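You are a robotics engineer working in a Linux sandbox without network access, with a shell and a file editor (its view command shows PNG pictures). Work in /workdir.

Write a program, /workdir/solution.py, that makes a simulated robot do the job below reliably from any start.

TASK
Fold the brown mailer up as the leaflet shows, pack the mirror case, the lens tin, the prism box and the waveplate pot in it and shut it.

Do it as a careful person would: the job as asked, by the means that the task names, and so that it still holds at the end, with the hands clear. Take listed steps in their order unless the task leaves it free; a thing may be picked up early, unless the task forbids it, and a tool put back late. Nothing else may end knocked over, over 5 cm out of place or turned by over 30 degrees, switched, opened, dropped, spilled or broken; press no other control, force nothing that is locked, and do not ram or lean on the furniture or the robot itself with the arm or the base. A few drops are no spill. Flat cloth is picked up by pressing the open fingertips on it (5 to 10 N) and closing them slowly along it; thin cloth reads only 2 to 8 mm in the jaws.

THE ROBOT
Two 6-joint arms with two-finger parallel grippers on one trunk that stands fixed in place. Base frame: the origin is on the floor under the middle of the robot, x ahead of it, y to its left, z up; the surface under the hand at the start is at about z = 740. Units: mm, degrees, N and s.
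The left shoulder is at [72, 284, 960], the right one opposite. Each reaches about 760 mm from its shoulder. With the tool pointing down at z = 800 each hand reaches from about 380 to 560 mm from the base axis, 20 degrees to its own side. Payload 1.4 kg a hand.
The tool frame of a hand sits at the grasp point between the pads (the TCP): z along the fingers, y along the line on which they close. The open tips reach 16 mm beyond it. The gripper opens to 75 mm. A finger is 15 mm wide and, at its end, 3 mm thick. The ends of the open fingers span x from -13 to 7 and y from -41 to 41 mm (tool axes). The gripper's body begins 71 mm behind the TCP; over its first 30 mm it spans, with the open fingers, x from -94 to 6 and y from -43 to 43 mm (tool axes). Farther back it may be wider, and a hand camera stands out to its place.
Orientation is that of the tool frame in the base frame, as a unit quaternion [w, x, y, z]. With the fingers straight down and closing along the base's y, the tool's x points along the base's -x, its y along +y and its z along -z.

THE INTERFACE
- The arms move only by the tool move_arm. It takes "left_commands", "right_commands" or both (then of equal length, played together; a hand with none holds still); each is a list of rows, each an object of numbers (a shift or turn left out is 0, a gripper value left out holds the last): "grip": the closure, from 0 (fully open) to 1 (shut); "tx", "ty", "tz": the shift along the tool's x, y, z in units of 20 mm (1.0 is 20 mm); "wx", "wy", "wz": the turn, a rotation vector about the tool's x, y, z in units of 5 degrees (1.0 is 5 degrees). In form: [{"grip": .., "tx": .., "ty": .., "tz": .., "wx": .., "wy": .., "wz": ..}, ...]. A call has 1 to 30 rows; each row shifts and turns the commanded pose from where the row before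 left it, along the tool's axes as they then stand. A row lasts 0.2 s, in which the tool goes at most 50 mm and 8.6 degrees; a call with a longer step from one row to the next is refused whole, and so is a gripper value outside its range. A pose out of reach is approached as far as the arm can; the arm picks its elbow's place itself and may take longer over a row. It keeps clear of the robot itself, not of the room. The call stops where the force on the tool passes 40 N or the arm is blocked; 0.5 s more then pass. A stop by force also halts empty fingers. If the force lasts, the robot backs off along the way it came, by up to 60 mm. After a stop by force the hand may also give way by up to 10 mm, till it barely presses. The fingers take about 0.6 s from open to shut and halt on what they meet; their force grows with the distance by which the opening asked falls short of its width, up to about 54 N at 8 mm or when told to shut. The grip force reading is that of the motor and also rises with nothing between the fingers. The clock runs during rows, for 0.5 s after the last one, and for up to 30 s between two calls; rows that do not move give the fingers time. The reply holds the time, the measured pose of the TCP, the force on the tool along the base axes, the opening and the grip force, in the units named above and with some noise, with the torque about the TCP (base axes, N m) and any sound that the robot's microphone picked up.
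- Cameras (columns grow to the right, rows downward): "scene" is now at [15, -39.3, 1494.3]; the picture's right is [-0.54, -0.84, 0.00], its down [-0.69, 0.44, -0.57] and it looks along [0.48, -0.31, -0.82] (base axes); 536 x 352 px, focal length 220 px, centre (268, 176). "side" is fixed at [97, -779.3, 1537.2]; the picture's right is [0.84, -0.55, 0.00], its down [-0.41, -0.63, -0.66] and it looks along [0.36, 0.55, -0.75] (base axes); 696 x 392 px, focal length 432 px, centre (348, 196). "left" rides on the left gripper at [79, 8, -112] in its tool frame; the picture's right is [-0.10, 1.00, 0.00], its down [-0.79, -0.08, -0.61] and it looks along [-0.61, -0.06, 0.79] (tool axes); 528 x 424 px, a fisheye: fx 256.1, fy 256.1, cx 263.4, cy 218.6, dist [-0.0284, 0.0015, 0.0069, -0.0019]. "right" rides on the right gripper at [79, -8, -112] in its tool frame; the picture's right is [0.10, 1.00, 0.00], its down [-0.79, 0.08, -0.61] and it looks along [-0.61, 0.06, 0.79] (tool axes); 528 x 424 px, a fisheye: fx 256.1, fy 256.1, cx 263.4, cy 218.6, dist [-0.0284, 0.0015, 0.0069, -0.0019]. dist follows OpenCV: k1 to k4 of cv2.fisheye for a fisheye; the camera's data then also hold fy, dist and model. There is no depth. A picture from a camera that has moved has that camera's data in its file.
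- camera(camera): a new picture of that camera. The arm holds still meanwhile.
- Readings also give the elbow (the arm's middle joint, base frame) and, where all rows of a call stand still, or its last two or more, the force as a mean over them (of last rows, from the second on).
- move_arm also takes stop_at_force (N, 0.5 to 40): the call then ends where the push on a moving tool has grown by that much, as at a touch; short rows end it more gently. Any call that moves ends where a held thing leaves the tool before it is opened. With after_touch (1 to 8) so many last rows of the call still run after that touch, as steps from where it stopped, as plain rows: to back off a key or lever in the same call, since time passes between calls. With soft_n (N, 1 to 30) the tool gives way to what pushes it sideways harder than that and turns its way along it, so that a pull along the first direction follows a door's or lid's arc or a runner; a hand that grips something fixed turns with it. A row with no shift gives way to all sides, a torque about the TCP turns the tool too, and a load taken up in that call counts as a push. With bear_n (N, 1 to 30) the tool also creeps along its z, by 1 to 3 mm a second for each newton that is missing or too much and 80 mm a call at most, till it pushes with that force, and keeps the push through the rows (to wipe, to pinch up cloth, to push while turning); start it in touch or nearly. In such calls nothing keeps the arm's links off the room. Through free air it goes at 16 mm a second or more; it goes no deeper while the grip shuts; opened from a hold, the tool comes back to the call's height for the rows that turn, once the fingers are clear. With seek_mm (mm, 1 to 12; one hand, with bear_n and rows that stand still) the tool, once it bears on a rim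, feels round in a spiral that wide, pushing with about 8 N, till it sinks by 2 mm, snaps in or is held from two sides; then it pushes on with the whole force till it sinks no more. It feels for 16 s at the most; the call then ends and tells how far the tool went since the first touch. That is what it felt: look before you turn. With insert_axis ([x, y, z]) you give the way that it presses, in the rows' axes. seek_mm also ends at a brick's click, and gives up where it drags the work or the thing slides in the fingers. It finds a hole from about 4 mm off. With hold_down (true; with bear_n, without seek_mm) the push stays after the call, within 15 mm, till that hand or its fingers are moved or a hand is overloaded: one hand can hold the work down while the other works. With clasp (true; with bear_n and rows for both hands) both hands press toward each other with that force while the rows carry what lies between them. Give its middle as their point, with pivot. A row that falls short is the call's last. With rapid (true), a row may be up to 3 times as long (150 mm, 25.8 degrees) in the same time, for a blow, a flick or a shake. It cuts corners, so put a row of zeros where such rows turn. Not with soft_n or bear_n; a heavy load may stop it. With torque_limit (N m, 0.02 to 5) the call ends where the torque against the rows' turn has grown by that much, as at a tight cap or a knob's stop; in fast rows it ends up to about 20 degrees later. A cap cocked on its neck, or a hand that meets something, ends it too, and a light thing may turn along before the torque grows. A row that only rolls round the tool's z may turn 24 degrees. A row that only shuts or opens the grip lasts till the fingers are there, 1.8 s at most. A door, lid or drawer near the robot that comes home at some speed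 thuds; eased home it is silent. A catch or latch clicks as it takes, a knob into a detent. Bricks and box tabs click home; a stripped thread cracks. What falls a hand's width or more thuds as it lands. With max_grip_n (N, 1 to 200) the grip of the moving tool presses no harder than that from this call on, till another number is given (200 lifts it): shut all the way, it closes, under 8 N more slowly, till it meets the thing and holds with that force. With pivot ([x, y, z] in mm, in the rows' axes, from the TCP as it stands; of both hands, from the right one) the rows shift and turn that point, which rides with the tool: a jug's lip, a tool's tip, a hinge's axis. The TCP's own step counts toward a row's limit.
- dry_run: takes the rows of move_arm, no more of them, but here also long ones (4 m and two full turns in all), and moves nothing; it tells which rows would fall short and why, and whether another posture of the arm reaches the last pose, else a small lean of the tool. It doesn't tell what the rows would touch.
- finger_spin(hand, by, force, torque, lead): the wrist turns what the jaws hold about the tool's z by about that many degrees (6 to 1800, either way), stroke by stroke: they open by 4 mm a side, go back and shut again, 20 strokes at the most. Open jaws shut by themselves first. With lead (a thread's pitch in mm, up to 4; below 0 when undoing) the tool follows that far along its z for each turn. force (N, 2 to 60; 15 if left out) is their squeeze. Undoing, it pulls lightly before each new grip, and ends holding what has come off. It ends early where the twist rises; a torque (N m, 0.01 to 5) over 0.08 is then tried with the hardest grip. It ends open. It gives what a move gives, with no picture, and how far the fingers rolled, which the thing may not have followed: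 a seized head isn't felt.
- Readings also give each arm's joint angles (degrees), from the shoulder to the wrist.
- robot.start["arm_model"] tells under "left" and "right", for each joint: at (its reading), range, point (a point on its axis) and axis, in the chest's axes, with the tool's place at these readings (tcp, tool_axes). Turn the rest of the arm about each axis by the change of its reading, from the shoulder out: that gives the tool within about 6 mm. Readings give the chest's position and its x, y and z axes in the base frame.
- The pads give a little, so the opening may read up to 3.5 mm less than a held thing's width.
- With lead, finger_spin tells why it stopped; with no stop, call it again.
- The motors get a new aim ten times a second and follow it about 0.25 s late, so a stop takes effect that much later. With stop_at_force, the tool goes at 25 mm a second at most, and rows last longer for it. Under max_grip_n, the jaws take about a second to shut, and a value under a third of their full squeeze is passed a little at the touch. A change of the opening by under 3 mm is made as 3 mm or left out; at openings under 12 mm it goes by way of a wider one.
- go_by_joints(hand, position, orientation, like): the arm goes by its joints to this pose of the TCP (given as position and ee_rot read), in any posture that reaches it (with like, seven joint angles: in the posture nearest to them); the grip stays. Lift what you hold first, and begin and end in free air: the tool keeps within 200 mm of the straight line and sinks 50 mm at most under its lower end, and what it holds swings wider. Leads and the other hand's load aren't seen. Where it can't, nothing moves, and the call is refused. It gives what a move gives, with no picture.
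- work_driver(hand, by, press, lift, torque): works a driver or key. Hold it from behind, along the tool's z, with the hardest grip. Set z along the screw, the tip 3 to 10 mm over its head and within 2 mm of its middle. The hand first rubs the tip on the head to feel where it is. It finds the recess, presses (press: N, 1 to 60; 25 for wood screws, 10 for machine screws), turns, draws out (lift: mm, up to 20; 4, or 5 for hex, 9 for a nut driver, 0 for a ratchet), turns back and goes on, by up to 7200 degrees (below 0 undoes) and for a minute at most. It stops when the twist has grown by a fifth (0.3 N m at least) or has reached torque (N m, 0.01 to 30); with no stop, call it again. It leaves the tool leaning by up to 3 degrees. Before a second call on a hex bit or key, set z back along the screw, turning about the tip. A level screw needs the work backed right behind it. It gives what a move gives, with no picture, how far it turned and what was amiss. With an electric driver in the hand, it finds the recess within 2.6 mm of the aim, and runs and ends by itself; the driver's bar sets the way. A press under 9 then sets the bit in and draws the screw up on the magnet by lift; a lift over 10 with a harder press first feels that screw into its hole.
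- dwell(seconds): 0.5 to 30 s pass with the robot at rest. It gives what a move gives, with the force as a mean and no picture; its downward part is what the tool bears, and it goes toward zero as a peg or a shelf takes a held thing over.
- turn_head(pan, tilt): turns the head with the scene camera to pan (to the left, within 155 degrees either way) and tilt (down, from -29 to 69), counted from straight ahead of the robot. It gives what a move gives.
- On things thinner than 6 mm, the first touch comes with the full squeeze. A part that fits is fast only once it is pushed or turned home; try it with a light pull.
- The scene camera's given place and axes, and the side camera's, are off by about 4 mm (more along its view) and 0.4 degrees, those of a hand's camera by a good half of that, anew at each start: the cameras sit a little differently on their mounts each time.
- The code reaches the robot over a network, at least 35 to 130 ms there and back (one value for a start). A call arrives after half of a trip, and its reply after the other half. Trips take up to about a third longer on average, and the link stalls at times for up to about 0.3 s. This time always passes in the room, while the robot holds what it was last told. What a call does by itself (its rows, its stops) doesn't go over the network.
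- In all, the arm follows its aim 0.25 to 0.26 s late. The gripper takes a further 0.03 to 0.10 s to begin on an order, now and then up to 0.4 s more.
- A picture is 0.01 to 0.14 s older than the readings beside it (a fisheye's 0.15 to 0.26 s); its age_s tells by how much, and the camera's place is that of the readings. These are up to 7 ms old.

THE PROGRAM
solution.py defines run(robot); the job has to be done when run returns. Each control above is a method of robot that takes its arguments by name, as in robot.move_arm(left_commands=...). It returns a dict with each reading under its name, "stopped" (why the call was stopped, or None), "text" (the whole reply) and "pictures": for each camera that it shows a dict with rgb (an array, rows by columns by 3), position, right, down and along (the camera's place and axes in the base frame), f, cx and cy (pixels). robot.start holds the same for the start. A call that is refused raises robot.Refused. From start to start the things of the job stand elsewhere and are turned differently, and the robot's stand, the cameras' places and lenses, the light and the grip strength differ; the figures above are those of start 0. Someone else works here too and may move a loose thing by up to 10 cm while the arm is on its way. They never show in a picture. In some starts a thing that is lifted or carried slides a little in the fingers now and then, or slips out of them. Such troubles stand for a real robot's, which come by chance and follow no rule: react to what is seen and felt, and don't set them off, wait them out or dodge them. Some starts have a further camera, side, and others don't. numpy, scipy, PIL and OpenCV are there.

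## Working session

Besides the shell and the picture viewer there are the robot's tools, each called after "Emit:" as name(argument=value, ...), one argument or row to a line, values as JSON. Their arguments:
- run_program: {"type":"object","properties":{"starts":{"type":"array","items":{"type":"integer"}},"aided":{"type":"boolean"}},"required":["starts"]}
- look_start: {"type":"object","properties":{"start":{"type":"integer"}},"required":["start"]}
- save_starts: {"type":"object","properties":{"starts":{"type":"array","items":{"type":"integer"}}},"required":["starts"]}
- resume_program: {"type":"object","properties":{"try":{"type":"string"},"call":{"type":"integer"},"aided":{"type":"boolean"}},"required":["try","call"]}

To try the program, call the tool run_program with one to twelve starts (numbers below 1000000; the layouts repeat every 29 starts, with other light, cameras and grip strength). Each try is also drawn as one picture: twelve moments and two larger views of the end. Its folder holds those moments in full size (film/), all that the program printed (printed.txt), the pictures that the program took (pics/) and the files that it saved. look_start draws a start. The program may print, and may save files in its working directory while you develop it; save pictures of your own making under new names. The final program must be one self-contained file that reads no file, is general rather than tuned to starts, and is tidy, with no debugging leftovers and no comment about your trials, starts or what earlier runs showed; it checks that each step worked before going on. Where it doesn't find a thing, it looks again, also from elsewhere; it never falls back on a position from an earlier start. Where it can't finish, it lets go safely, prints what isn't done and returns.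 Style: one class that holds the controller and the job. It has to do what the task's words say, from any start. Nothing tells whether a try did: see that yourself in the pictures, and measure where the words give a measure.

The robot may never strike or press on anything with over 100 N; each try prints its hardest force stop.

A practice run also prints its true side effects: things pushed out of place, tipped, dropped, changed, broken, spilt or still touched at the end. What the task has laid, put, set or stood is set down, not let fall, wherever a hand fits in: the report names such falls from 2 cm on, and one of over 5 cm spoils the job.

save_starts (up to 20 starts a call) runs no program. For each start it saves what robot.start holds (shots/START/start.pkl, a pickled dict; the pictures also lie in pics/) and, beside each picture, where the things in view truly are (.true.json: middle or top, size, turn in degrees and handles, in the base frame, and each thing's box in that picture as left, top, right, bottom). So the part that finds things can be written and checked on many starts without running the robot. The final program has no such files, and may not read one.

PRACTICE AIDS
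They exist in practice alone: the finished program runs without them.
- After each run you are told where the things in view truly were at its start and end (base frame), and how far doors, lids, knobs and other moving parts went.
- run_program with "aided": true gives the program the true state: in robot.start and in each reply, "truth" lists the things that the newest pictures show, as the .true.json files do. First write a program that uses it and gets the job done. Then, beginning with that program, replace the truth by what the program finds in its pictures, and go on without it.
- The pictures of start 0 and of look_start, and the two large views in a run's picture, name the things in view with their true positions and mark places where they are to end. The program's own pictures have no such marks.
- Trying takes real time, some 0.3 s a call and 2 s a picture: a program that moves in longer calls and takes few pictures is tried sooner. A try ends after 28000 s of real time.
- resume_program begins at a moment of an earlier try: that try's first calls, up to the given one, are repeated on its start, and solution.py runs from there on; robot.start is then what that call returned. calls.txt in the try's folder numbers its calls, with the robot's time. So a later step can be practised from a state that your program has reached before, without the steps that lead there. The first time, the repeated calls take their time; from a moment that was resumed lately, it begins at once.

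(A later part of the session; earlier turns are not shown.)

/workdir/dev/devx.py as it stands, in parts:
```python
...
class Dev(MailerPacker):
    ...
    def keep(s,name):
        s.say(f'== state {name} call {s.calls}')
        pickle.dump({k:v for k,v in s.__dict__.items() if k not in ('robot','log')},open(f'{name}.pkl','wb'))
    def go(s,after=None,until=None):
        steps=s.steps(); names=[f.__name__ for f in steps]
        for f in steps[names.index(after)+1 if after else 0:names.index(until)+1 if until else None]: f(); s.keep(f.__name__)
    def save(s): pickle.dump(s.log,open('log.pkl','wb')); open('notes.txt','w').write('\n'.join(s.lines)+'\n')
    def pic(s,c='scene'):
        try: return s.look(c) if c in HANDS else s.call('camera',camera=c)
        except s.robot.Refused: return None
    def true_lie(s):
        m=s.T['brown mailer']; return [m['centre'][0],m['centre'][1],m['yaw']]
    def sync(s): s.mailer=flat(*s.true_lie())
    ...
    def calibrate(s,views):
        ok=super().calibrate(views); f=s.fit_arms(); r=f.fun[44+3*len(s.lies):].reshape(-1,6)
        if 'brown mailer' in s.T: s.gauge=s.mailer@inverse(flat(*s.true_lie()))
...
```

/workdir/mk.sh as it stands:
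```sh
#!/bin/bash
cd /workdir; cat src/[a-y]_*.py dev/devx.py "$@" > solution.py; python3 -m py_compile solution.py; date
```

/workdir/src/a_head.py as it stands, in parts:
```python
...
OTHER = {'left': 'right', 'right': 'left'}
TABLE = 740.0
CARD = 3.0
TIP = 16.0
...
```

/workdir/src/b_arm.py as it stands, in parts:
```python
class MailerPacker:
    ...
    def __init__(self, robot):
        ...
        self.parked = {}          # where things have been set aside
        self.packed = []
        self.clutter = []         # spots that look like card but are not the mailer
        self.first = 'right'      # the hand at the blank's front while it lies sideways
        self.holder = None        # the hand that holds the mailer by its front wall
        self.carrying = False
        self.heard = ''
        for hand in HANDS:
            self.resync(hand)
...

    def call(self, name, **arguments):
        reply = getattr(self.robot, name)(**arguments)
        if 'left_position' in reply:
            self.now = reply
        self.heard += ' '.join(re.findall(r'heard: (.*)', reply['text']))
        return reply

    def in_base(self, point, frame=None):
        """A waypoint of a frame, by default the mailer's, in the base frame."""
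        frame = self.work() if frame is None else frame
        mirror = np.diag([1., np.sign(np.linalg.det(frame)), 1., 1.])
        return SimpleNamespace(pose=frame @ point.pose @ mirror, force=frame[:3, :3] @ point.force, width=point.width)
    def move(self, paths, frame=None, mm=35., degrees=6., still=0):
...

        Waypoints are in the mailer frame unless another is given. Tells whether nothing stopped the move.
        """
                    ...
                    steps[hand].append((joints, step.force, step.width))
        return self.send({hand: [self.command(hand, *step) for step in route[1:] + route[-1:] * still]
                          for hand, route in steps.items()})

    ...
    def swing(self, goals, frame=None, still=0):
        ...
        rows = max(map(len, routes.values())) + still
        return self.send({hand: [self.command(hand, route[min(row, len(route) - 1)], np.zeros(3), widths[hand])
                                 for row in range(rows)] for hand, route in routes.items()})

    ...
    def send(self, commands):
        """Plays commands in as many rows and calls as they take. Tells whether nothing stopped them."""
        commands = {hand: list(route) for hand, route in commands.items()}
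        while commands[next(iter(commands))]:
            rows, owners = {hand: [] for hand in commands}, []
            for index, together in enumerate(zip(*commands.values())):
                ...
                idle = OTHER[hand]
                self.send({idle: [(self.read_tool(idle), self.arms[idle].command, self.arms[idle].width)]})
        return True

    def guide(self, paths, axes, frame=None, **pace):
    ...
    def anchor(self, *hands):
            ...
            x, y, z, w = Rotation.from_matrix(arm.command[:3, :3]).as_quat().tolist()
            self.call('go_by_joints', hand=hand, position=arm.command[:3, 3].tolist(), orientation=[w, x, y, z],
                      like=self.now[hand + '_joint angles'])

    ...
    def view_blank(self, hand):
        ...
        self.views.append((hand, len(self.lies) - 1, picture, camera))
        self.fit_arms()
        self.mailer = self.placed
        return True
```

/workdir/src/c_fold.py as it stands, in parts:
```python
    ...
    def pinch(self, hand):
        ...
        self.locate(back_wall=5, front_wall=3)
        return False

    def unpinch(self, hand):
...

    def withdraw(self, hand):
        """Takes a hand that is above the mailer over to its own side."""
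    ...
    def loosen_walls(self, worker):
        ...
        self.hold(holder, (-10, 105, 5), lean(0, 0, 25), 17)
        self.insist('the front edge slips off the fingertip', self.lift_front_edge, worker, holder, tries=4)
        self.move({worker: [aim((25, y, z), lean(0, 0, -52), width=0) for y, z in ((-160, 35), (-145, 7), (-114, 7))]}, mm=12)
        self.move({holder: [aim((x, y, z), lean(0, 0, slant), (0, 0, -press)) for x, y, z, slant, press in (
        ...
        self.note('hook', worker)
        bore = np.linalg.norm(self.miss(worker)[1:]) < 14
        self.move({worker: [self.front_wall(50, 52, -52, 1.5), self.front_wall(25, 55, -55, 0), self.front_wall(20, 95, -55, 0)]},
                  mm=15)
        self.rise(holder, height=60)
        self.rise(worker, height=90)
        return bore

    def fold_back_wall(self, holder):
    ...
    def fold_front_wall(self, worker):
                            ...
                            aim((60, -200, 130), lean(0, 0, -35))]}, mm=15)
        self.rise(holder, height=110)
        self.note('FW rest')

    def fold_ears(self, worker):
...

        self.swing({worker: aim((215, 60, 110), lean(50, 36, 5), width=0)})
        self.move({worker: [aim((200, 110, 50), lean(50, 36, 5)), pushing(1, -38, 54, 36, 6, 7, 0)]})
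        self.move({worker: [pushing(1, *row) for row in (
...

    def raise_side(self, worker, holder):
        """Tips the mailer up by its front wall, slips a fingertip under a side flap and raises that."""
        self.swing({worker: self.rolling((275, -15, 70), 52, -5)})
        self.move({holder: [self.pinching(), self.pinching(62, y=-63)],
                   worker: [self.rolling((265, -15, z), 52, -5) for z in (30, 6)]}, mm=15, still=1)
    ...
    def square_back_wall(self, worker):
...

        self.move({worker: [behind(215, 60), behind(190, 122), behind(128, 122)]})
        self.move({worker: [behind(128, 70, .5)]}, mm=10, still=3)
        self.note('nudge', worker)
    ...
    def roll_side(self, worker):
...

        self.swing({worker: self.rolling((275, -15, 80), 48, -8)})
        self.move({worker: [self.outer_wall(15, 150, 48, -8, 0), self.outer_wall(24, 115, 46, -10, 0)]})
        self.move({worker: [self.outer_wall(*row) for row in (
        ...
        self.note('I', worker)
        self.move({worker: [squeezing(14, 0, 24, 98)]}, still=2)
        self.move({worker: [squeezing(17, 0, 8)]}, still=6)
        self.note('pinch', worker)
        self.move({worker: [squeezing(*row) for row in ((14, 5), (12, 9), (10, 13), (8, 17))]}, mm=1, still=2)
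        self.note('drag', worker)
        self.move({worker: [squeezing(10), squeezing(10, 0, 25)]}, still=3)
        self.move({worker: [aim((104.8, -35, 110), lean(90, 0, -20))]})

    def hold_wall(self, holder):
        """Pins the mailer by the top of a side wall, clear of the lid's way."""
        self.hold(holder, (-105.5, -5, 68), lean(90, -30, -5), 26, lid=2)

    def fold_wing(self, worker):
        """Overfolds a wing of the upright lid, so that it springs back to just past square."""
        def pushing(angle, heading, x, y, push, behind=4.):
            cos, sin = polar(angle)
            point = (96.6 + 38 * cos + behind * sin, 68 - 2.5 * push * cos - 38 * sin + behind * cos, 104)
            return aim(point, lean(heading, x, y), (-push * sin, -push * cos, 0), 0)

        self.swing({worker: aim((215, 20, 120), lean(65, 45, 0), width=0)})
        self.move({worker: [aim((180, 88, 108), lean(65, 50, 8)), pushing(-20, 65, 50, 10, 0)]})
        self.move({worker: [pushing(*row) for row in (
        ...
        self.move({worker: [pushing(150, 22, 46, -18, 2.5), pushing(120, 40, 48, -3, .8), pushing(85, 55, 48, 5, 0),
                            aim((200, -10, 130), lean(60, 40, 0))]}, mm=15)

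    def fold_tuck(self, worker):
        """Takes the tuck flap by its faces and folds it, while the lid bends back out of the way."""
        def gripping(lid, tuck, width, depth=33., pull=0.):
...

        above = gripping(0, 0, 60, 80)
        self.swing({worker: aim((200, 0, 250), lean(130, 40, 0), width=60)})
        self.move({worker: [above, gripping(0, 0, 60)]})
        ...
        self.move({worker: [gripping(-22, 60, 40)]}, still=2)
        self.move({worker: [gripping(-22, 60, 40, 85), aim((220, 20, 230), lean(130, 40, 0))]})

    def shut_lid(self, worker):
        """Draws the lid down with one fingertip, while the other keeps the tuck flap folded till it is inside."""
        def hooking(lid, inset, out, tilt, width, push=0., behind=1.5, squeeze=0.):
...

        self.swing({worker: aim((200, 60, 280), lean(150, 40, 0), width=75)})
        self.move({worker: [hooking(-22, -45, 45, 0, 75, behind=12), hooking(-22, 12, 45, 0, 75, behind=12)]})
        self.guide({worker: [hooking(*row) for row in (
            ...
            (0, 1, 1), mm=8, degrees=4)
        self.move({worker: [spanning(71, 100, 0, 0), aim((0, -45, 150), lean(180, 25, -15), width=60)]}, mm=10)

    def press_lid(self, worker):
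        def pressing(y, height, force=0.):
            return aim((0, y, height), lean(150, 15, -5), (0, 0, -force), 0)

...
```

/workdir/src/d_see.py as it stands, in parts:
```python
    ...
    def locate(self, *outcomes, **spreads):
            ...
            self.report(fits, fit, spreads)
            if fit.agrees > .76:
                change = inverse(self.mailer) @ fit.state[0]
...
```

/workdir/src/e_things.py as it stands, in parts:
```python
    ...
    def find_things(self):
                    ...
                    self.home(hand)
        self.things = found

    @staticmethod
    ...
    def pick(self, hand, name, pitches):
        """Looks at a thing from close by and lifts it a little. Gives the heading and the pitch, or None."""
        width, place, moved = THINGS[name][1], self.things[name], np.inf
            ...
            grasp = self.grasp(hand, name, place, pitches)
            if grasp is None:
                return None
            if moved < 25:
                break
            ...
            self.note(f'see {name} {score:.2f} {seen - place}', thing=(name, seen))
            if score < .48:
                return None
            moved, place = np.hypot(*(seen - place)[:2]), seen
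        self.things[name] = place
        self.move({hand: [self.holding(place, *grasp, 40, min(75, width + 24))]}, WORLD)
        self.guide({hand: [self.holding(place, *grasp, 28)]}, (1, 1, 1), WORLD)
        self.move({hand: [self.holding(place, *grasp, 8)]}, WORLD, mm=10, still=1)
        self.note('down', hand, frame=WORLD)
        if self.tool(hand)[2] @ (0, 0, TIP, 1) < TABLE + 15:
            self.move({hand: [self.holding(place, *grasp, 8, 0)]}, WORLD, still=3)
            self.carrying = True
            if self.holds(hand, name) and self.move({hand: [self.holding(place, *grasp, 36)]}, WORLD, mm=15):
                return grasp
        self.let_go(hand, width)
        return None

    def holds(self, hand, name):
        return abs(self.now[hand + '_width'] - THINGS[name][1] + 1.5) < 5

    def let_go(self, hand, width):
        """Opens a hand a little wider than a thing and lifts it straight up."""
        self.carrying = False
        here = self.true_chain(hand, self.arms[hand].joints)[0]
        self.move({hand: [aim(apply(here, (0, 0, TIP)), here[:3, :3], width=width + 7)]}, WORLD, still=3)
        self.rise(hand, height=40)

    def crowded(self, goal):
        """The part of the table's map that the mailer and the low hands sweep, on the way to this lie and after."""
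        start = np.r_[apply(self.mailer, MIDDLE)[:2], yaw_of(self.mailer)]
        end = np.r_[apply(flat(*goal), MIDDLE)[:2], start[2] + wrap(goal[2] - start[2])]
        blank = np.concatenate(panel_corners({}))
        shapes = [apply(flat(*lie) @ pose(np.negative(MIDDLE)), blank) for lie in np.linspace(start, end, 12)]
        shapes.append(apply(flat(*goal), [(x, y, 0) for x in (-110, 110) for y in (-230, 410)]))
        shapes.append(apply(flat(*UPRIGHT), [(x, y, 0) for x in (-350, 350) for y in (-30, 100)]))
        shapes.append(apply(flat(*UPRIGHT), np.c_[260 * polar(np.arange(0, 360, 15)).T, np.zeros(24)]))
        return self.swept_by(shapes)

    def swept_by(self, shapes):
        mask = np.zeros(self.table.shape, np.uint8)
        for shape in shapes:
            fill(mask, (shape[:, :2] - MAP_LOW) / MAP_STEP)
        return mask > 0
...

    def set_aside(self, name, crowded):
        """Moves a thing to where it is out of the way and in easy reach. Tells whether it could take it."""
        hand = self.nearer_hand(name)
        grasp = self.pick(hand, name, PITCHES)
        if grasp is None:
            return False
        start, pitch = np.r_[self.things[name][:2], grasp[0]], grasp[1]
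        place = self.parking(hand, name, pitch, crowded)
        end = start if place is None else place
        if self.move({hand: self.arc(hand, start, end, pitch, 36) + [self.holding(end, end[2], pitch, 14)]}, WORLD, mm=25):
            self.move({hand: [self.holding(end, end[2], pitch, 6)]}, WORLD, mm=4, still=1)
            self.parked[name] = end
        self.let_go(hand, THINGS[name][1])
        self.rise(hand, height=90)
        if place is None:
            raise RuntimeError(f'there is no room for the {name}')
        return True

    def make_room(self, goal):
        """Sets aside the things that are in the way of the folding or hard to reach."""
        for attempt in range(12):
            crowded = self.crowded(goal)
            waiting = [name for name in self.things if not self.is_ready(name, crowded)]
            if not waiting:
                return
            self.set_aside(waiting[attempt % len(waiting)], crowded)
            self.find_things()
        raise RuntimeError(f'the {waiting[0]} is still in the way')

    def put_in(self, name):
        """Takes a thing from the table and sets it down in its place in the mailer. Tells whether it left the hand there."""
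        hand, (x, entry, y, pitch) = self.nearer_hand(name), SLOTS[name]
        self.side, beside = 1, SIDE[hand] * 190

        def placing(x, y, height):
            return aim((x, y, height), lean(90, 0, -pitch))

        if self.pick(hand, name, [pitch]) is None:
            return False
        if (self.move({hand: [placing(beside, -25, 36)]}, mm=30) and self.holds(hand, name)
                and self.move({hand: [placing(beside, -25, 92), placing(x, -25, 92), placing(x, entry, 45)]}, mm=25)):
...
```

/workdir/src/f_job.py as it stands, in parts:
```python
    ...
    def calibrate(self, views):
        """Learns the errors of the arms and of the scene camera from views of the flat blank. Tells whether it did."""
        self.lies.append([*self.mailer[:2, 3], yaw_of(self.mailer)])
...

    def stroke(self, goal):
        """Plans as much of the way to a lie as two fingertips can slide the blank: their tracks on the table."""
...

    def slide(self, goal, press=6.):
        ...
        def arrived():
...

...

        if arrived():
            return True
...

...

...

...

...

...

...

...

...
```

```bash
cd /workdir && cat > tmp/ed.py <<'EOF'
import re
def sub(p,a,b,n=1):
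    p='/workdir/'+p; t=open(p).read()
    if a not in t: print('!!! MISS',p,repr(a[:90])); return
    open(p,'w').write(t.replace(a,b) if n==0 else t.replace(a,b,n))
def between(p,a,b,new):
    p='/workdir/'+p; t=open(p).read()
    if a not in t or (b and b not in t[t.index(a):]): print('!!! MISS',p,repr(a[:60]),repr(b)); return
    i=t.index(a); j=t.index(b,i) if b else len(t); open(p,'w').write(t[:i]+new+t[j:])
EOF
cat > tmp/edit1.py <<'EOF'
exec(open('tmp/ed.py').read())
sub('src/b_arm.py',"        self.carrying = False\n        self.heard = ''\n","        self.carrying = None      # the hand that carries a thing, the thing, where it lay and the hand's pitch\n        self.clicks = 0\n")
sub('src/b_arm.py',"        self.packed = []\n","        self.locked = []          # the sides whose tabs have clicked home\n        self.packed = []\n        self.table = None         # the bare part of the table's map\n")
between('src/b_arm.py',"    def call(self","    def in_base",'''    def call(self, name, **arguments):
        try:
            reply = getattr(self.robot, name)(**arguments)
        except self.robot.Refused as refusal:
            raise RuntimeError(f'{name} was refused: {refusal}') from refusal
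        if 'left_position' in reply:
            self.now = reply
        self.clicks += ' '.join(re.findall(r'heard: (.*)', reply['text'])).count('click')
        return reply

''')
sub('src/b_arm.py',"unless another is given. Tells whether nothing stopped the move.","unless another is given.")
sub('src/b_arm.py',"        return self.send({hand: [self.command(hand, *step) for step in route[1:] + route[-1:] * still]\n                          for","        self.send({hand: [self.command(hand, *step) for step in route[1:] + route[-1:] * still]\n                   for")
sub('src/b_arm.py',"        return self.send({hand: [self.command(hand, route[min(row, len(route) - 1)], np.zeros(3), widths[hand])\n                                 for","        self.send({hand: [self.command(hand, route[min(row, len(route) - 1)], np.zeros(3), widths[hand])\n                          for")
sub('src/b_arm.py',"as many rows and calls as they take. Tells whether nothing stopped them.\"\"\"","as many rows and calls as they take.\n\n        Card that springs out of the jaws stops a call as if something were lost, and the rest is sent again.\n        \"\"\"")
sub('src/b_arm.py',"                return False\n            done","                raise RuntimeError(reply['stopped'] or 'a pose is out of reach')\n            done")
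sub('src/b_arm.py',"self.arms[idle].width)]})\n        return True\n","self.arms[idle].width)]})\n")
sub('src/b_arm.py',"""            self.call('go_by_joints', hand=hand, position=arm.command[:3, 3].tolist(), orientation=[w, x, y, z],
                      like=self.now[hand + '_joint angles'])""","""            with suppress(RuntimeError):
                self.call('go_by_joints', hand=hand, position=arm.command[:3, 3].tolist(), orientation=[w, x, y, z],
                          like=self.now[hand + '_joint angles'])""")
sub('src/c_fold.py',"""        self.insist('the front edge slips off the fingertip', self.lift_front_edge, worker, holder, tries=4)
""","""        if not any(self.lift_front_edge(worker, holder) for _ in range(4)):
            raise RuntimeError('the front edge slips off the fingertip')
""")
sub('src/c_fold.py',"""        bore = np.linalg.norm(self.miss(worker)[1:]) < 14
""","""        if np.linalg.norm(self.miss(worker)[1:]) > 14:
            raise RuntimeError('the fingertip is not under the front wall')
""")
sub('src/c_fold.py',"        self.rise(worker, height=90)\n        return bore\n","        self.rise(worker, height=90)\n")
sub('src/c_fold.py',"""        self.rise(holder, height=110)
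        self.note('FW rest')""","""        self.rise(holder, height=110)
        self.home()
        self.note('FW rest')""")
between('src/c_fold.py',"        self.move({worker: [squeezing(14, 0, 24, 98)]}","    def hold_wall",'''        self.move({worker: [squeezing(14, 0, 24, 98)]}, still=2)
        # The fingers have to slide down the outer wall while they take the inner one along, so the squeeze must be mild.
        self.clicks, width = 0, 7.5
        for _ in range(4):
            self.move({worker: [squeezing(17, 0, width)]}, still=6)
            squeeze = self.now[worker + '_finger_force']
            self.note(f'pinch {squeeze}', worker)
            self.move({worker: [squeezing(*row) for row in ((14, 5), (12, 9), (10, 13), (8, 18))]}, mm=1, still=2)
            self.note('drag', worker)
            self.move({worker: [squeezing(13), squeezing(13, 0, 22)]}, still=3)
            if self.clicks > 1:
                break
            width -= 1.5 * (squeeze < 22)
        self.move({worker: [aim((104.8, -35, 110), lean(90, 0, -20))]})
        if self.clicks:
            self.angles.update({f'{worker} outer wall': 90, f'{worker} wall top': 85, f'{worker} inner wall': 95,
                                'back wall': 89, 'front wall': 90})
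            self.locked.append(worker)
        self.withdraw(worker)

''')
sub('src/c_fold.py',"    def withdraw(self, hand):",'''    def take_hold(self, worker):
        """Pins the mailer by its front wall with the other hand, for this hand to work on its side."""
        if self.holder != OTHER[worker]:
            self.release()
            worker, holder = self.assign(worker)
            self.locate(back_wall=5, front_wall=3, lid=2)
            if not any(self.pinch(holder) for _ in range(3)):
                raise RuntimeError('the front wall does not come between the fingers')
            self.holder = holder
        if not self.lies_at(UPRIGHT + (5, 0, 0), 20, 6):
            self.carry(self.holder, UPRIGHT + (10, 0, 0))
            self.locate(place=6, back_wall=8, front_wall=2)

    def release(self):
        if self.holder:
            self.unpinch(self.holder)
            self.withdraw(self.holder)
            self.holder = None

    def lies_at(self, goal, mm, degrees):
        return np.hypot(*self.mailer[:2, 3] - goal[:2]) < mm and abs(wrap(goal[2] - yaw_of(self.mailer))) < degrees

    def withdraw(self, hand):''')
sub('src/c_fold.py',"        self.swing({worker: aim((215, 60, 110), lean(50, 36, 5), width=0)})\n","        self.take_hold(worker)\n        self.swing({worker: aim((215, 60, 110), lean(50, 36, 5), width=0)})\n")
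sub('src/c_fold.py',"    def raise_side(self, worker, holder):","    def raise_side(self, worker):")
sub('src/c_fold.py',"        self.swing({worker: self.rolling((275, -15, 70), 52, -5)})\n","        holder = OTHER[worker]\n        self.take_hold(worker)\n        self.swing({worker: self.rolling((275, -15, 70), 52, -5)})\n")
sub('src/c_fold.py',"        self.move({worker: [behind(215, 60), behind(190, 122), behind(128, 122)]})\n","        self.take_hold(worker)\n        self.swing({worker: behind(235, 20)})\n        self.move({worker: [behind(215, 60), behind(190, 122), behind(128, 122)]})\n")
sub('src/c_fold.py',"        self.swing({worker: self.rolling((275, -15, 80), 48, -8)})\n","        if worker in self.locked:\n            return\n        self.take_hold(worker)\n        self.swing({worker: self.rolling((275, -15, 80), 48, -8)})\n")
sub('src/c_fold.py',"        self.swing({worker: aim((215, 20, 120), lean(65, 45, 0), width=0)})\n","""        self.straighten()
        worker, holder = self.assign(worker)
        if self.packed:
            self.hold_wall(holder)
        else:
            self.hold(holder, (-42, -24, 5), lean(0, -14, -4), 19, lid=2)
        self.swing({worker: aim((215, 20, 120), lean(65, 45, 0), width=0)})
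""")
sub('src/c_fold.py',"                            aim((200, -10, 130), lean(60, 40, 0))]}, mm=15)\n","                            aim((200, -10, 130), lean(60, 40, 0))]}, mm=15)\n        self.rise(holder, height=130)\n        self.withdraw(holder)\n")
sub('src/c_fold.py',"        above = gripping(0, 0, 60, 80)\n","        self.straighten()\n        worker, holder = self.assign(worker)\n        self.hold_wall(holder)\n        above = gripping(0, 0, 60, 80)\n")
sub('src/c_fold.py',"aim((220, 20, 230), lean(130, 40, 0))]})\n","aim((220, 20, 230), lean(130, 40, 0))]})\n        self.rise(holder, height=130)\n        self.home()\n")
sub('src/c_fold.py',"        self.swing({worker: aim((200, 60, 280), lean(150, 40, 0), width=75)})\n","        self.straighten()\n        worker, holder = self.assign(worker)\n        self.hold_wall(holder)\n        self.swing({worker: aim((200, 60, 280), lean(150, 40, 0), width=75)})\n")
sub('src/c_fold.py',"lean(180, 25, -15), width=60)]}, mm=10)\n","lean(180, 25, -15), width=60)]}, mm=10)\n        self.press_lid(worker)\n        self.rise(holder, height=130)\n        self.home()\n")
sub('src/c_fold.py',"    def hold_wall(self, holder):",'''    def straighten(self):
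        """Brings the box back to the table's middle if it has strayed, and lets go of its front wall."""
        if self.holder or not self.lies_at(UPRIGHT, 16, 5):
            self.take_hold(OTHER[self.holder or self.first])
            self.carry(self.holder, UPRIGHT)
            self.release()
            self.locate(lid=4, left_wing=5, right_wing=5)

    def hold_wall(self, holder):''')
sub('src/d_see.py',"if fit.agrees > .76:","if fit.agrees > .7:")
between('src/e_things.py',"        self.things[name] = place\n        self.move({hand: [self.holding(place, *grasp, 40","    def crowded",'''        self.things[name] = place
        self.move({hand: [self.holding(place, *grasp, 40, min(75, width + 24))]}, WORLD)
        self.guide({hand: [self.holding(place, *grasp, 28)]}, (1, 1, 1), WORLD)
        self.move({hand: [self.holding(place, *grasp, 8)]}, WORLD, mm=10, still=1)
        self.note('down', hand, frame=WORLD)
        if self.tool(hand)[2] @ (0, 0, TIP, 1) > TABLE + 15:
            raise RuntimeError(f'the fingers do not get down beside the {name}')
        self.move({hand: [self.holding(place, *grasp, 8, 0)]}, WORLD, still=3)
        self.carrying = hand, name, np.r_[place[:2], grasp[0]], grasp[1]
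        self.bear([self.holding(place, *grasp, 36)], WORLD, mm=15)
        return True

    def holds(self):
        hand, name = self.carrying[:2]
        return abs(self.now[hand + '_width'] - THINGS[name][1] + 1.5) < 5

    def bear(self, path, frame=None, **pace):
        """Carries the thing that is held along waypoints, and checks that it is still there."""
        self.move({self.carrying[0]: path}, frame, **pace)
        if not self.holds():
            raise RuntimeError(f'the {self.carrying[1]} is not in the fingers')

    def let_go(self):
        """Opens the carrying hand a little wider than its thing and lifts it straight up."""
        (hand, name, *_), self.carrying = self.carrying, None
        here = self.true_chain(hand, self.arms[hand].joints)[0]
        self.move({hand: [aim(apply(here, (0, 0, TIP)), here[:3, :3], width=THINGS[name][1] + 7)]}, WORLD, still=3)
        self.rise(hand, height=40)

    def set_down(self, place):
        """Lowers the thing that is held onto the table at a place [x, y, heading]."""
        hand, _, _, pitch = self.carrying
        self.bear([self.holding(place, place[2], pitch, 14)], WORLD, mm=25)
        self.bear([self.holding(place, place[2], pitch, 6)], WORLD, mm=4, still=1)
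        self.let_go()
        self.rise(hand, height=90)

''')
sub('src/e_things.py',"lifts it a little. Gives the heading and the pitch, or None.","lifts it a little. Tells whether it found a way to take it.")
sub('src/e_things.py',"            if grasp is None:\n                return None\n            if moved","            if grasp is None:\n                return False\n            if moved")
sub('src/e_things.py',"            if score < .48:\n                return None\n","            if score < .48:\n                return False\n")
between('src/e_things.py',"    def set_aside(self",None,'''    def set_aside(self, name, crowded):
        """Moves a thing to where it is out of the way and in easy reach. Tells whether it could take it."""
        if not self.pick(self.nearer_hand(name), name, PITCHES):
            return False
        hand, _, start, pitch = self.carrying
        place = self.parking(hand, name, pitch, crowded)
        if place is None:
            raise RuntimeError(f'there is no room for the {name}')
        self.bear(self.arc(hand, start, place, pitch, 36), WORLD, mm=25)
        self.parked[name] = place
        self.set_down(place)
        return True

    def make_ready(self, name):
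        """Shifts a thing that has come to lie where it cannot be taken for packing, or else its nearest neighbour."""
        crowded = self.swept_by([apply(self.mailer, [(x, y, 0) for x in (-200, 200) for y in (-150, 150)])])
        place = self.parked[name] = self.things[name]
        if not self.is_ready(name, crowded):
            for other in sorted(self.things, key=lambda other: np.hypot(*(self.things[other] - place)[:2])):
                if self.set_aside(other, crowded):
                    break
            self.find_things()

    def leave_box(self, hand, pitch):
        """Takes a hand out of the open box, forward from under the wings and over its side wall."""
        self.rise(hand, height=40)
        self.move({hand: [aim((x, -25, 100), lean(90, 0, -pitch)) for x in (self.tip(hand)[0], SIDE[hand] * 190)]}, mm=30)

    def put_in(self, name):
        """Takes a thing from the table and sets it down in its place in the box."""
        def placing(x, y, height):
            return aim((x, y, height), lean(90, 0, -pitch))

        self.straighten()
        self.find_things()
        if name in self.things:
            self.locate(lid=2, tuck_flap=3)
            self.make_ready(name)
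        if name not in self.things:
            return
        hand, (x, entry, y, pitch) = self.nearer_hand(name), SLOTS[name]
        self.side, beside = 1, SIDE[hand] * 190
        if not self.pick(hand, name, [pitch]):
            raise RuntimeError(f'the {name} cannot be taken')
        self.bear([placing(beside, -25, 36)], mm=30)
        self.packed.append(name)
        self.bear([placing(beside, -25, 92), placing(x, -25, 92), placing(x, entry, 45)], mm=25)
        self.guide({hand: [placing(x, entry, 38)]}, (1, 1, 0))
        self.bear([placing(x, entry, 16), placing(x, y, 16), placing(x, y, 9)], mm=6, still=1)
        self.note('placed', hand)
        if self.miss(hand)[2] > 12:
            raise RuntimeError(f'the {name} does not get down to the floor')
        self.let_go()
        self.leave_box(hand, pitch)
        self.note('packed', thing=(name, apply(self.mailer, (x, y, 0))))

    def take_back(self):
        """Puts a thing that is still in the fingers after a mishap back where it lay."""
        hand, name, place, pitch = self.carrying
        if self.holds():
            if name in self.packed:
                self.leave_box(hand, pitch)
            self.bear([self.holding(place, place[2], pitch, 36)], WORLD, mm=25)
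            self.set_down(place)
        else:
            self.let_go()
''')
sub('src/e_things.py',"        self.things = found\n","        self.things, self.packed = found, [name for name in self.packed if name not in found]\n")
between('src/f_job.py',"    def slide(self","        def touching",'''    def slide(self, goal, press=6.):
        """Presses two fingertips on the flat blank and slides it toward a lie."""
''')
sub('src/f_job.py',"        if arrived():\n            return True\n","")
between('src/f_job.py',"        self.locate(place=25)\n        return arrived()",None,'''        self.locate(place=25)

    def find_blank(self):
        """Finds the flat blank, learns from it and chooses to which side its lid is to point."""
        self.survey()
        self.calibrate(FIRST_VIEWS)
        self.first = min(HANDS, key=lambda hand: abs(wrap(SIDEWAYS[hand][2] - yaw_of(self.mailer))))

    def clear_table(self):
        """Sets aside the things that are in the way of the folding or hard to reach."""
        self.find_things()
        self.table = self.bare_table()
        for attempt in range(8):
            crowded = self.crowded(SIDEWAYS[self.first])
            waiting = [name for name in self.things if not self.is_ready(name, crowded)]
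            if waiting:
                self.set_aside(waiting[attempt % len(waiting)], crowded)
                self.find_things()

    def lay_out(self):
        """Slides the blank to the table's middle, with its lid to one side."""
        for _ in range(6):
            if self.lies_at(SIDEWAYS[self.first], 14, 4.5):
                self.calibrate(SECOND_VIEWS)
                return
            self.slide(SIDEWAYS[self.first])

    # ------------------------------------------------------------------ checks

    def blank_is_known(self):
        self.locate(place=25)
        return bool(self.views)

    def table_is_clear(self):
        self.locate(place=25)
        crowded = self.crowded(SIDEWAYS[self.first])
        return len(self.things) == len(THINGS) and all(self.is_ready(name, crowded) for name in self.things)

    def blank_is_laid_out(self):
        self.locate()
        return self.lies_at(SIDEWAYS[self.first], 20, 6)

    def walls_are_loose(self, _):
        self.locate(*[creases(front_wall=front, back_wall=back) for front, back in ((28, 8), (5, 8), (0, 0))],
                    place=6, front_wall=6, back_wall=2)
        return self.angles['front wall'] > 14 and self.angles['back wall'] > 3

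    def back_wall_stands(self, _):
        self.locate(*[creases(back_wall=angle, left_back_ear=-angle / 9, right_back_ear=-angle / 9) for angle in (86, 50, 8)],
                    front_wall=5, back_wall=10, lid=3)
        return self.angles['back wall'] > 78

    def front_wall_stands(self, _):
        self.locate(*[creases(front_wall=angle, left_front_ear=-angle / 9, right_front_ear=-angle / 9) for angle in (87, 55, 20)],
                    front_wall=10, back_wall=5, lid=2)
        return self.angles['front wall'] > 74

    def ears_are_in(self, worker):
        ears = f'{worker} front ear', f'{worker} back ear'
        self.locate(dict.fromkeys(ears, 90), dict.fromkeys(ears, 0), place=6, back_wall=5)
        return self.angles[ears[1]] > 45

    def side_is_raised(self, worker):
        wall = f'{worker} outer wall'
        self.locate({wall: 40}, {wall: 0}, place=6, back_wall=3, **{wall: 8})
        return self.angles[wall] > 26

    def back_wall_is_square(self, _):
        self.locate(creases(back_wall=88), {}, place=4, back_wall=5)
        return self.angles['back wall'] > 85

    def side_is_locked(self, worker):
        panels = [f'{worker} {name}' for name in ('outer wall', 'wall top', 'inner wall')]
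        self.locate(*[dict(zip(panels, angles)) for angles in ((90, 85, 95), (45, 50, 25), (40, 0, 0))], place=6, lid=2)
        return worker in self.locked and self.angles[panels[0]] > 80

    def wing_is_folded(self, worker):
        wing = f'{worker} wing'
        self.locate(*[{wing: angle} for angle in (102, 60, 5)], lid=4, **{wing: 10})
        return self.angles[wing] > 94

    def flap_is_folded(self, _):
        self.locate(creases(lid=-15, tuck_flap=55), {}, lid=6, tuck_flap=10)
        return self.angles['tuck flap'] > 35

    def is_packed(self, name):
        """A thing counts as packed once it has been taken over the box and is not seen outside that."""
        self.find_things()
        self.locate(lid=3, tuck_flap=3, left_wing=6, right_wing=6)
        return name in self.packed

    def is_shut(self, _):
        self.locate(creases(lid=90, tuck_flap=90), creases(lid=45, tuck_flap=60), creases(lid=-10, tuck_flap=55), lid=8, tuck_flap=5)
        return self.angles['lid'] > 84

    # ------------------------------------------------------------------ the job

    def steps(self):
        """The steps in their order: what each is for, its action, its check and what both are given."""
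        first, second = self.first, OTHER[self.first]
        return [
            ('find the blank', self.find_blank, self.blank_is_known),
            ('clear the table', self.clear_table, self.table_is_clear),
            ('lay the blank out', self.lay_out, self.blank_is_laid_out),
            ('loosen the walls', self.loosen_walls, self.walls_are_loose, first),
            ('stand the back wall up', self.fold_back_wall, self.back_wall_stands, first),
            ('stand the front wall up', self.fold_front_wall, self.front_wall_stands, first),
            *[(f'fold the {hand} ears in', self.fold_ears, self.ears_are_in, hand) for hand in (first, second)],
            *[(f'raise the {hand} side', self.raise_side, self.side_is_raised, hand) for hand in (second, first)],
            ('square the back wall', self.square_back_wall, self.back_wall_is_square, first),
            *[(f'roll the {hand} side in', self.roll_side, self.side_is_locked, hand) for hand in (first, second)],
            *[(f'fold the {hand} wing', self.fold_wing, self.wing_is_folded, hand) for hand in (first, second)],
            ('fold the tuck flap', self.fold_tuck, self.flap_is_folded, second),
            *[(f'pack the {name}', self.put_in, self.is_packed, name) for name in SLOTS],
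            ('shut the lid', self.shut_lid, self.is_shut, 'left'),
        ]

    def retreat(self):
        """Sets down what is carried, lets go of the mailer, draws the fingers out of it and takes both hands home."""
        with suppress(RuntimeError):
            if self.carrying:
                self.take_back()
        self.carrying = self.holder = None
        for hand in HANDS:
            tool, width = self.true_chain(hand, self.arms[hand].joints)[0], self.now[hand + '_width']
            width = min(75, width + 20) if width > .8 else 0
            with suppress(RuntimeError):
                self.move({hand: [aim(apply(tool, (0, 0, TIP - 2)), tool[:3, :3], width=width)]}, WORLD, still=2)
                self.move({hand: [aim(apply(tool, (0, 0, TIP - 60)), tool[:3, :3])]}, WORLD, mm=15)
            with suppress(RuntimeError):
                self.rise(hand, height=120)
        self.home()

    def attempt(self, purpose, action, check, *arguments):
        """Tries a step once, and tells whether it has worked. After a mishap it frees the hands and looks again."""
        try:
            action(*arguments)
            return check(*arguments)
        except RuntimeError as mishap:
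            print(f'Trying to {purpose}: {mishap}')
            self.note(f'MISHAP {purpose}: {mishap}')
        self.retreat()
        check(*arguments)
        return False

    def do_job(self):
        for number in range(len(self.steps())):
            step = self.steps()[number]
            try:
                if not any(self.attempt(*step) for _ in range(TRIES)):
                    raise RuntimeError(f'I could not {step[0]}')
            except RuntimeError as trouble:
                with suppress(RuntimeError):
                    self.retreat()
                print(f'Stopped: {trouble}. Not done:', '; '.join(step[0] for step in self.steps()[number:]))
                return
        print('The mailer is folded, packed and shut.')
''')
sub('src/f_job.py',"from views of the flat blank. Tells whether it did.","from views of the flat blank.")
between('src/f_job.py',"        self.fit_arms()\n        if worked:","    def stroke",'''        self.fit_arms()
        if not worked:
            raise RuntimeError('the hand cameras have not seen the blank lie still')
        self.mailer = self.placed
        self.eye_error += self.fit_mailer(*self.glance(), self.mailer, {}, {'camera': 1}).eye

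''')
sub('src/a_head.py',"TABLE = 740.0\n","TRIES = 4                 # how often a step is tried\nTABLE = 740.0\n")
between('dev/devx.py',"    def go(s","    def save(s)",'''    def go(s,after=None,until=None):
        for k in range(0 if after is None else int(after)+1,len(s.steps()) if until is None else int(until)+1):
            st=s.steps()[k]
            for n in range(TRIES):
                if s.attempt(*st): break
                s.say(f'RETRY {st[0]} #{s.calls}')
            else: raise RuntimeError('could not '+st[0])
            s.keep(k)
''')
sub('dev/devx.py',"s.say(f'== state {name} call {s.calls}')","s.say(f'== state {name} {s.steps()[name][0]} call {s.calls}')")
sub('dev/devx.py',"ok=super().calibrate(views); f=s.fit_arms()","ok=True; super().calibrate(views); f=s.fit_arms()")
sub('dev/devx.py',"except s.robot.Refused: return None","except RuntimeError: return None")
sub('tmp/dry.py',"s.heard+='click';","s.clicks+=2;")
sub('tmp/dry.py',"    def pack(s): pass\n","    def put_in(s,n): s.packed.append(n)\n    def find_things(s): pass\n")
sub('tmp/dry.py',"s.go('lay_out')","s.go(2)")
sub('tmp/dry.py',"def note(s,*a,**k): pass","def note(s,*a,**k): a[0].startswith('MISHAP') and print(a[0])")
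sub('tmp/dry.py',"h+'_width':max(a.width,2)}","h+'_width':max(a.width,2),h+'_finger_force':10}")
sub('tmp/sum.py',"t.startswith(('ABORT','slipped','no view','anchor test','cal False'))","t.startswith(('ABORT','slipped','no view','MISHAP','RETRY'))")
sub('tmp/sum.py',"steps {','.join(steps)}","done {len(steps)}")
sub('tmp/reg.py',"; st=[int(l.split()[-1]) for l in open(run+'/notes.txt') if l.startswith('== state lay_out')]","")
sub('tmp/sum.py',"        if tag in ('BW max'","        if t.startswith('cal'): g=nums(t.split('gauge')[1]); show=np.hypot(*g[:2])>5 or max(g[3:])>2.5\n        if tag in ('drag','BW max'")
EOF
python3 tmp/edit1.py; python3 tmp/dry.py 0 && ./mk.sh dev/full.py && grep -n "self.heard\|insist\|make_room" solution.py
```

```text
left time 3 203
right time 3 203
   ('shut_lid', 1091, 'left', 4) [0.0, 81.0, 81.0] self.swing({worker: aim((200, 60, 280), lean(150, 40, 0), width=75)})
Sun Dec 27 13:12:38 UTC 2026
```

```bash
cd /workdir && cat > tmp/edit2.py <<'EOF'
exec(open('tmp/ed.py').read())
sub('src/e_things.py',"""                self.leave_box(hand, pitch)
            self.bear""","""                self.leave_box(hand, pitch)
                self.packed.remove(name)
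            self.bear""")
sub('src/e_things.py',"    def take_back(self):",'''    def look_inside(self, names, hand='left'):
        """Looks into the open box from above. Gives the score and the place of each of these things in it."""
        self.side, found = 1, {}
        self.swing({hand: aim((-190, -45, 115), lean(90), width=75)})
        self.move({hand: [aim((0, -45, 115), lean(90))]}, still=2)
        picture, camera = self.look(hand)
        self.move({hand: [aim((-190, -45, 115), lean(90))]})
        for name in names:
            found[name] = self.match_thing(picture, camera, name, self.mailer[:2, 3], 85, 1.5, level=TABLE + CARD)
            self.note(f'inside {name} {found[name][0]:.2f}', thing=(name, found[name][1]))
        return found

    def take_back(self):''')
sub('src/f_job.py',"        self.find_things()\n        self.locate(lid=3","        self.look_inside(THINGS)\n        self.find_things()\n        self.locate(lid=3")
EOF
python3 tmp/edit2.py; sed -i 's/    def find_things(s): pass/    def find_things(s): pass\n    def match_thing(s,*a,**k): return 1,np.zeros(3)\n    def look(s,h): return None,None/' tmp/dry.py; python3 tmp/dry.py 0 && ./mk.sh dev/full.py
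```

```text
left time 3 215
right time 3 215
   ('shut_lid', 1091, 'left', 4) [0.0, 81.0, 81.0] self.swing({worker: aim((200, 60, 280), lean(150, 40, 0), width=75)})
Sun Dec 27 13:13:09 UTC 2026
```

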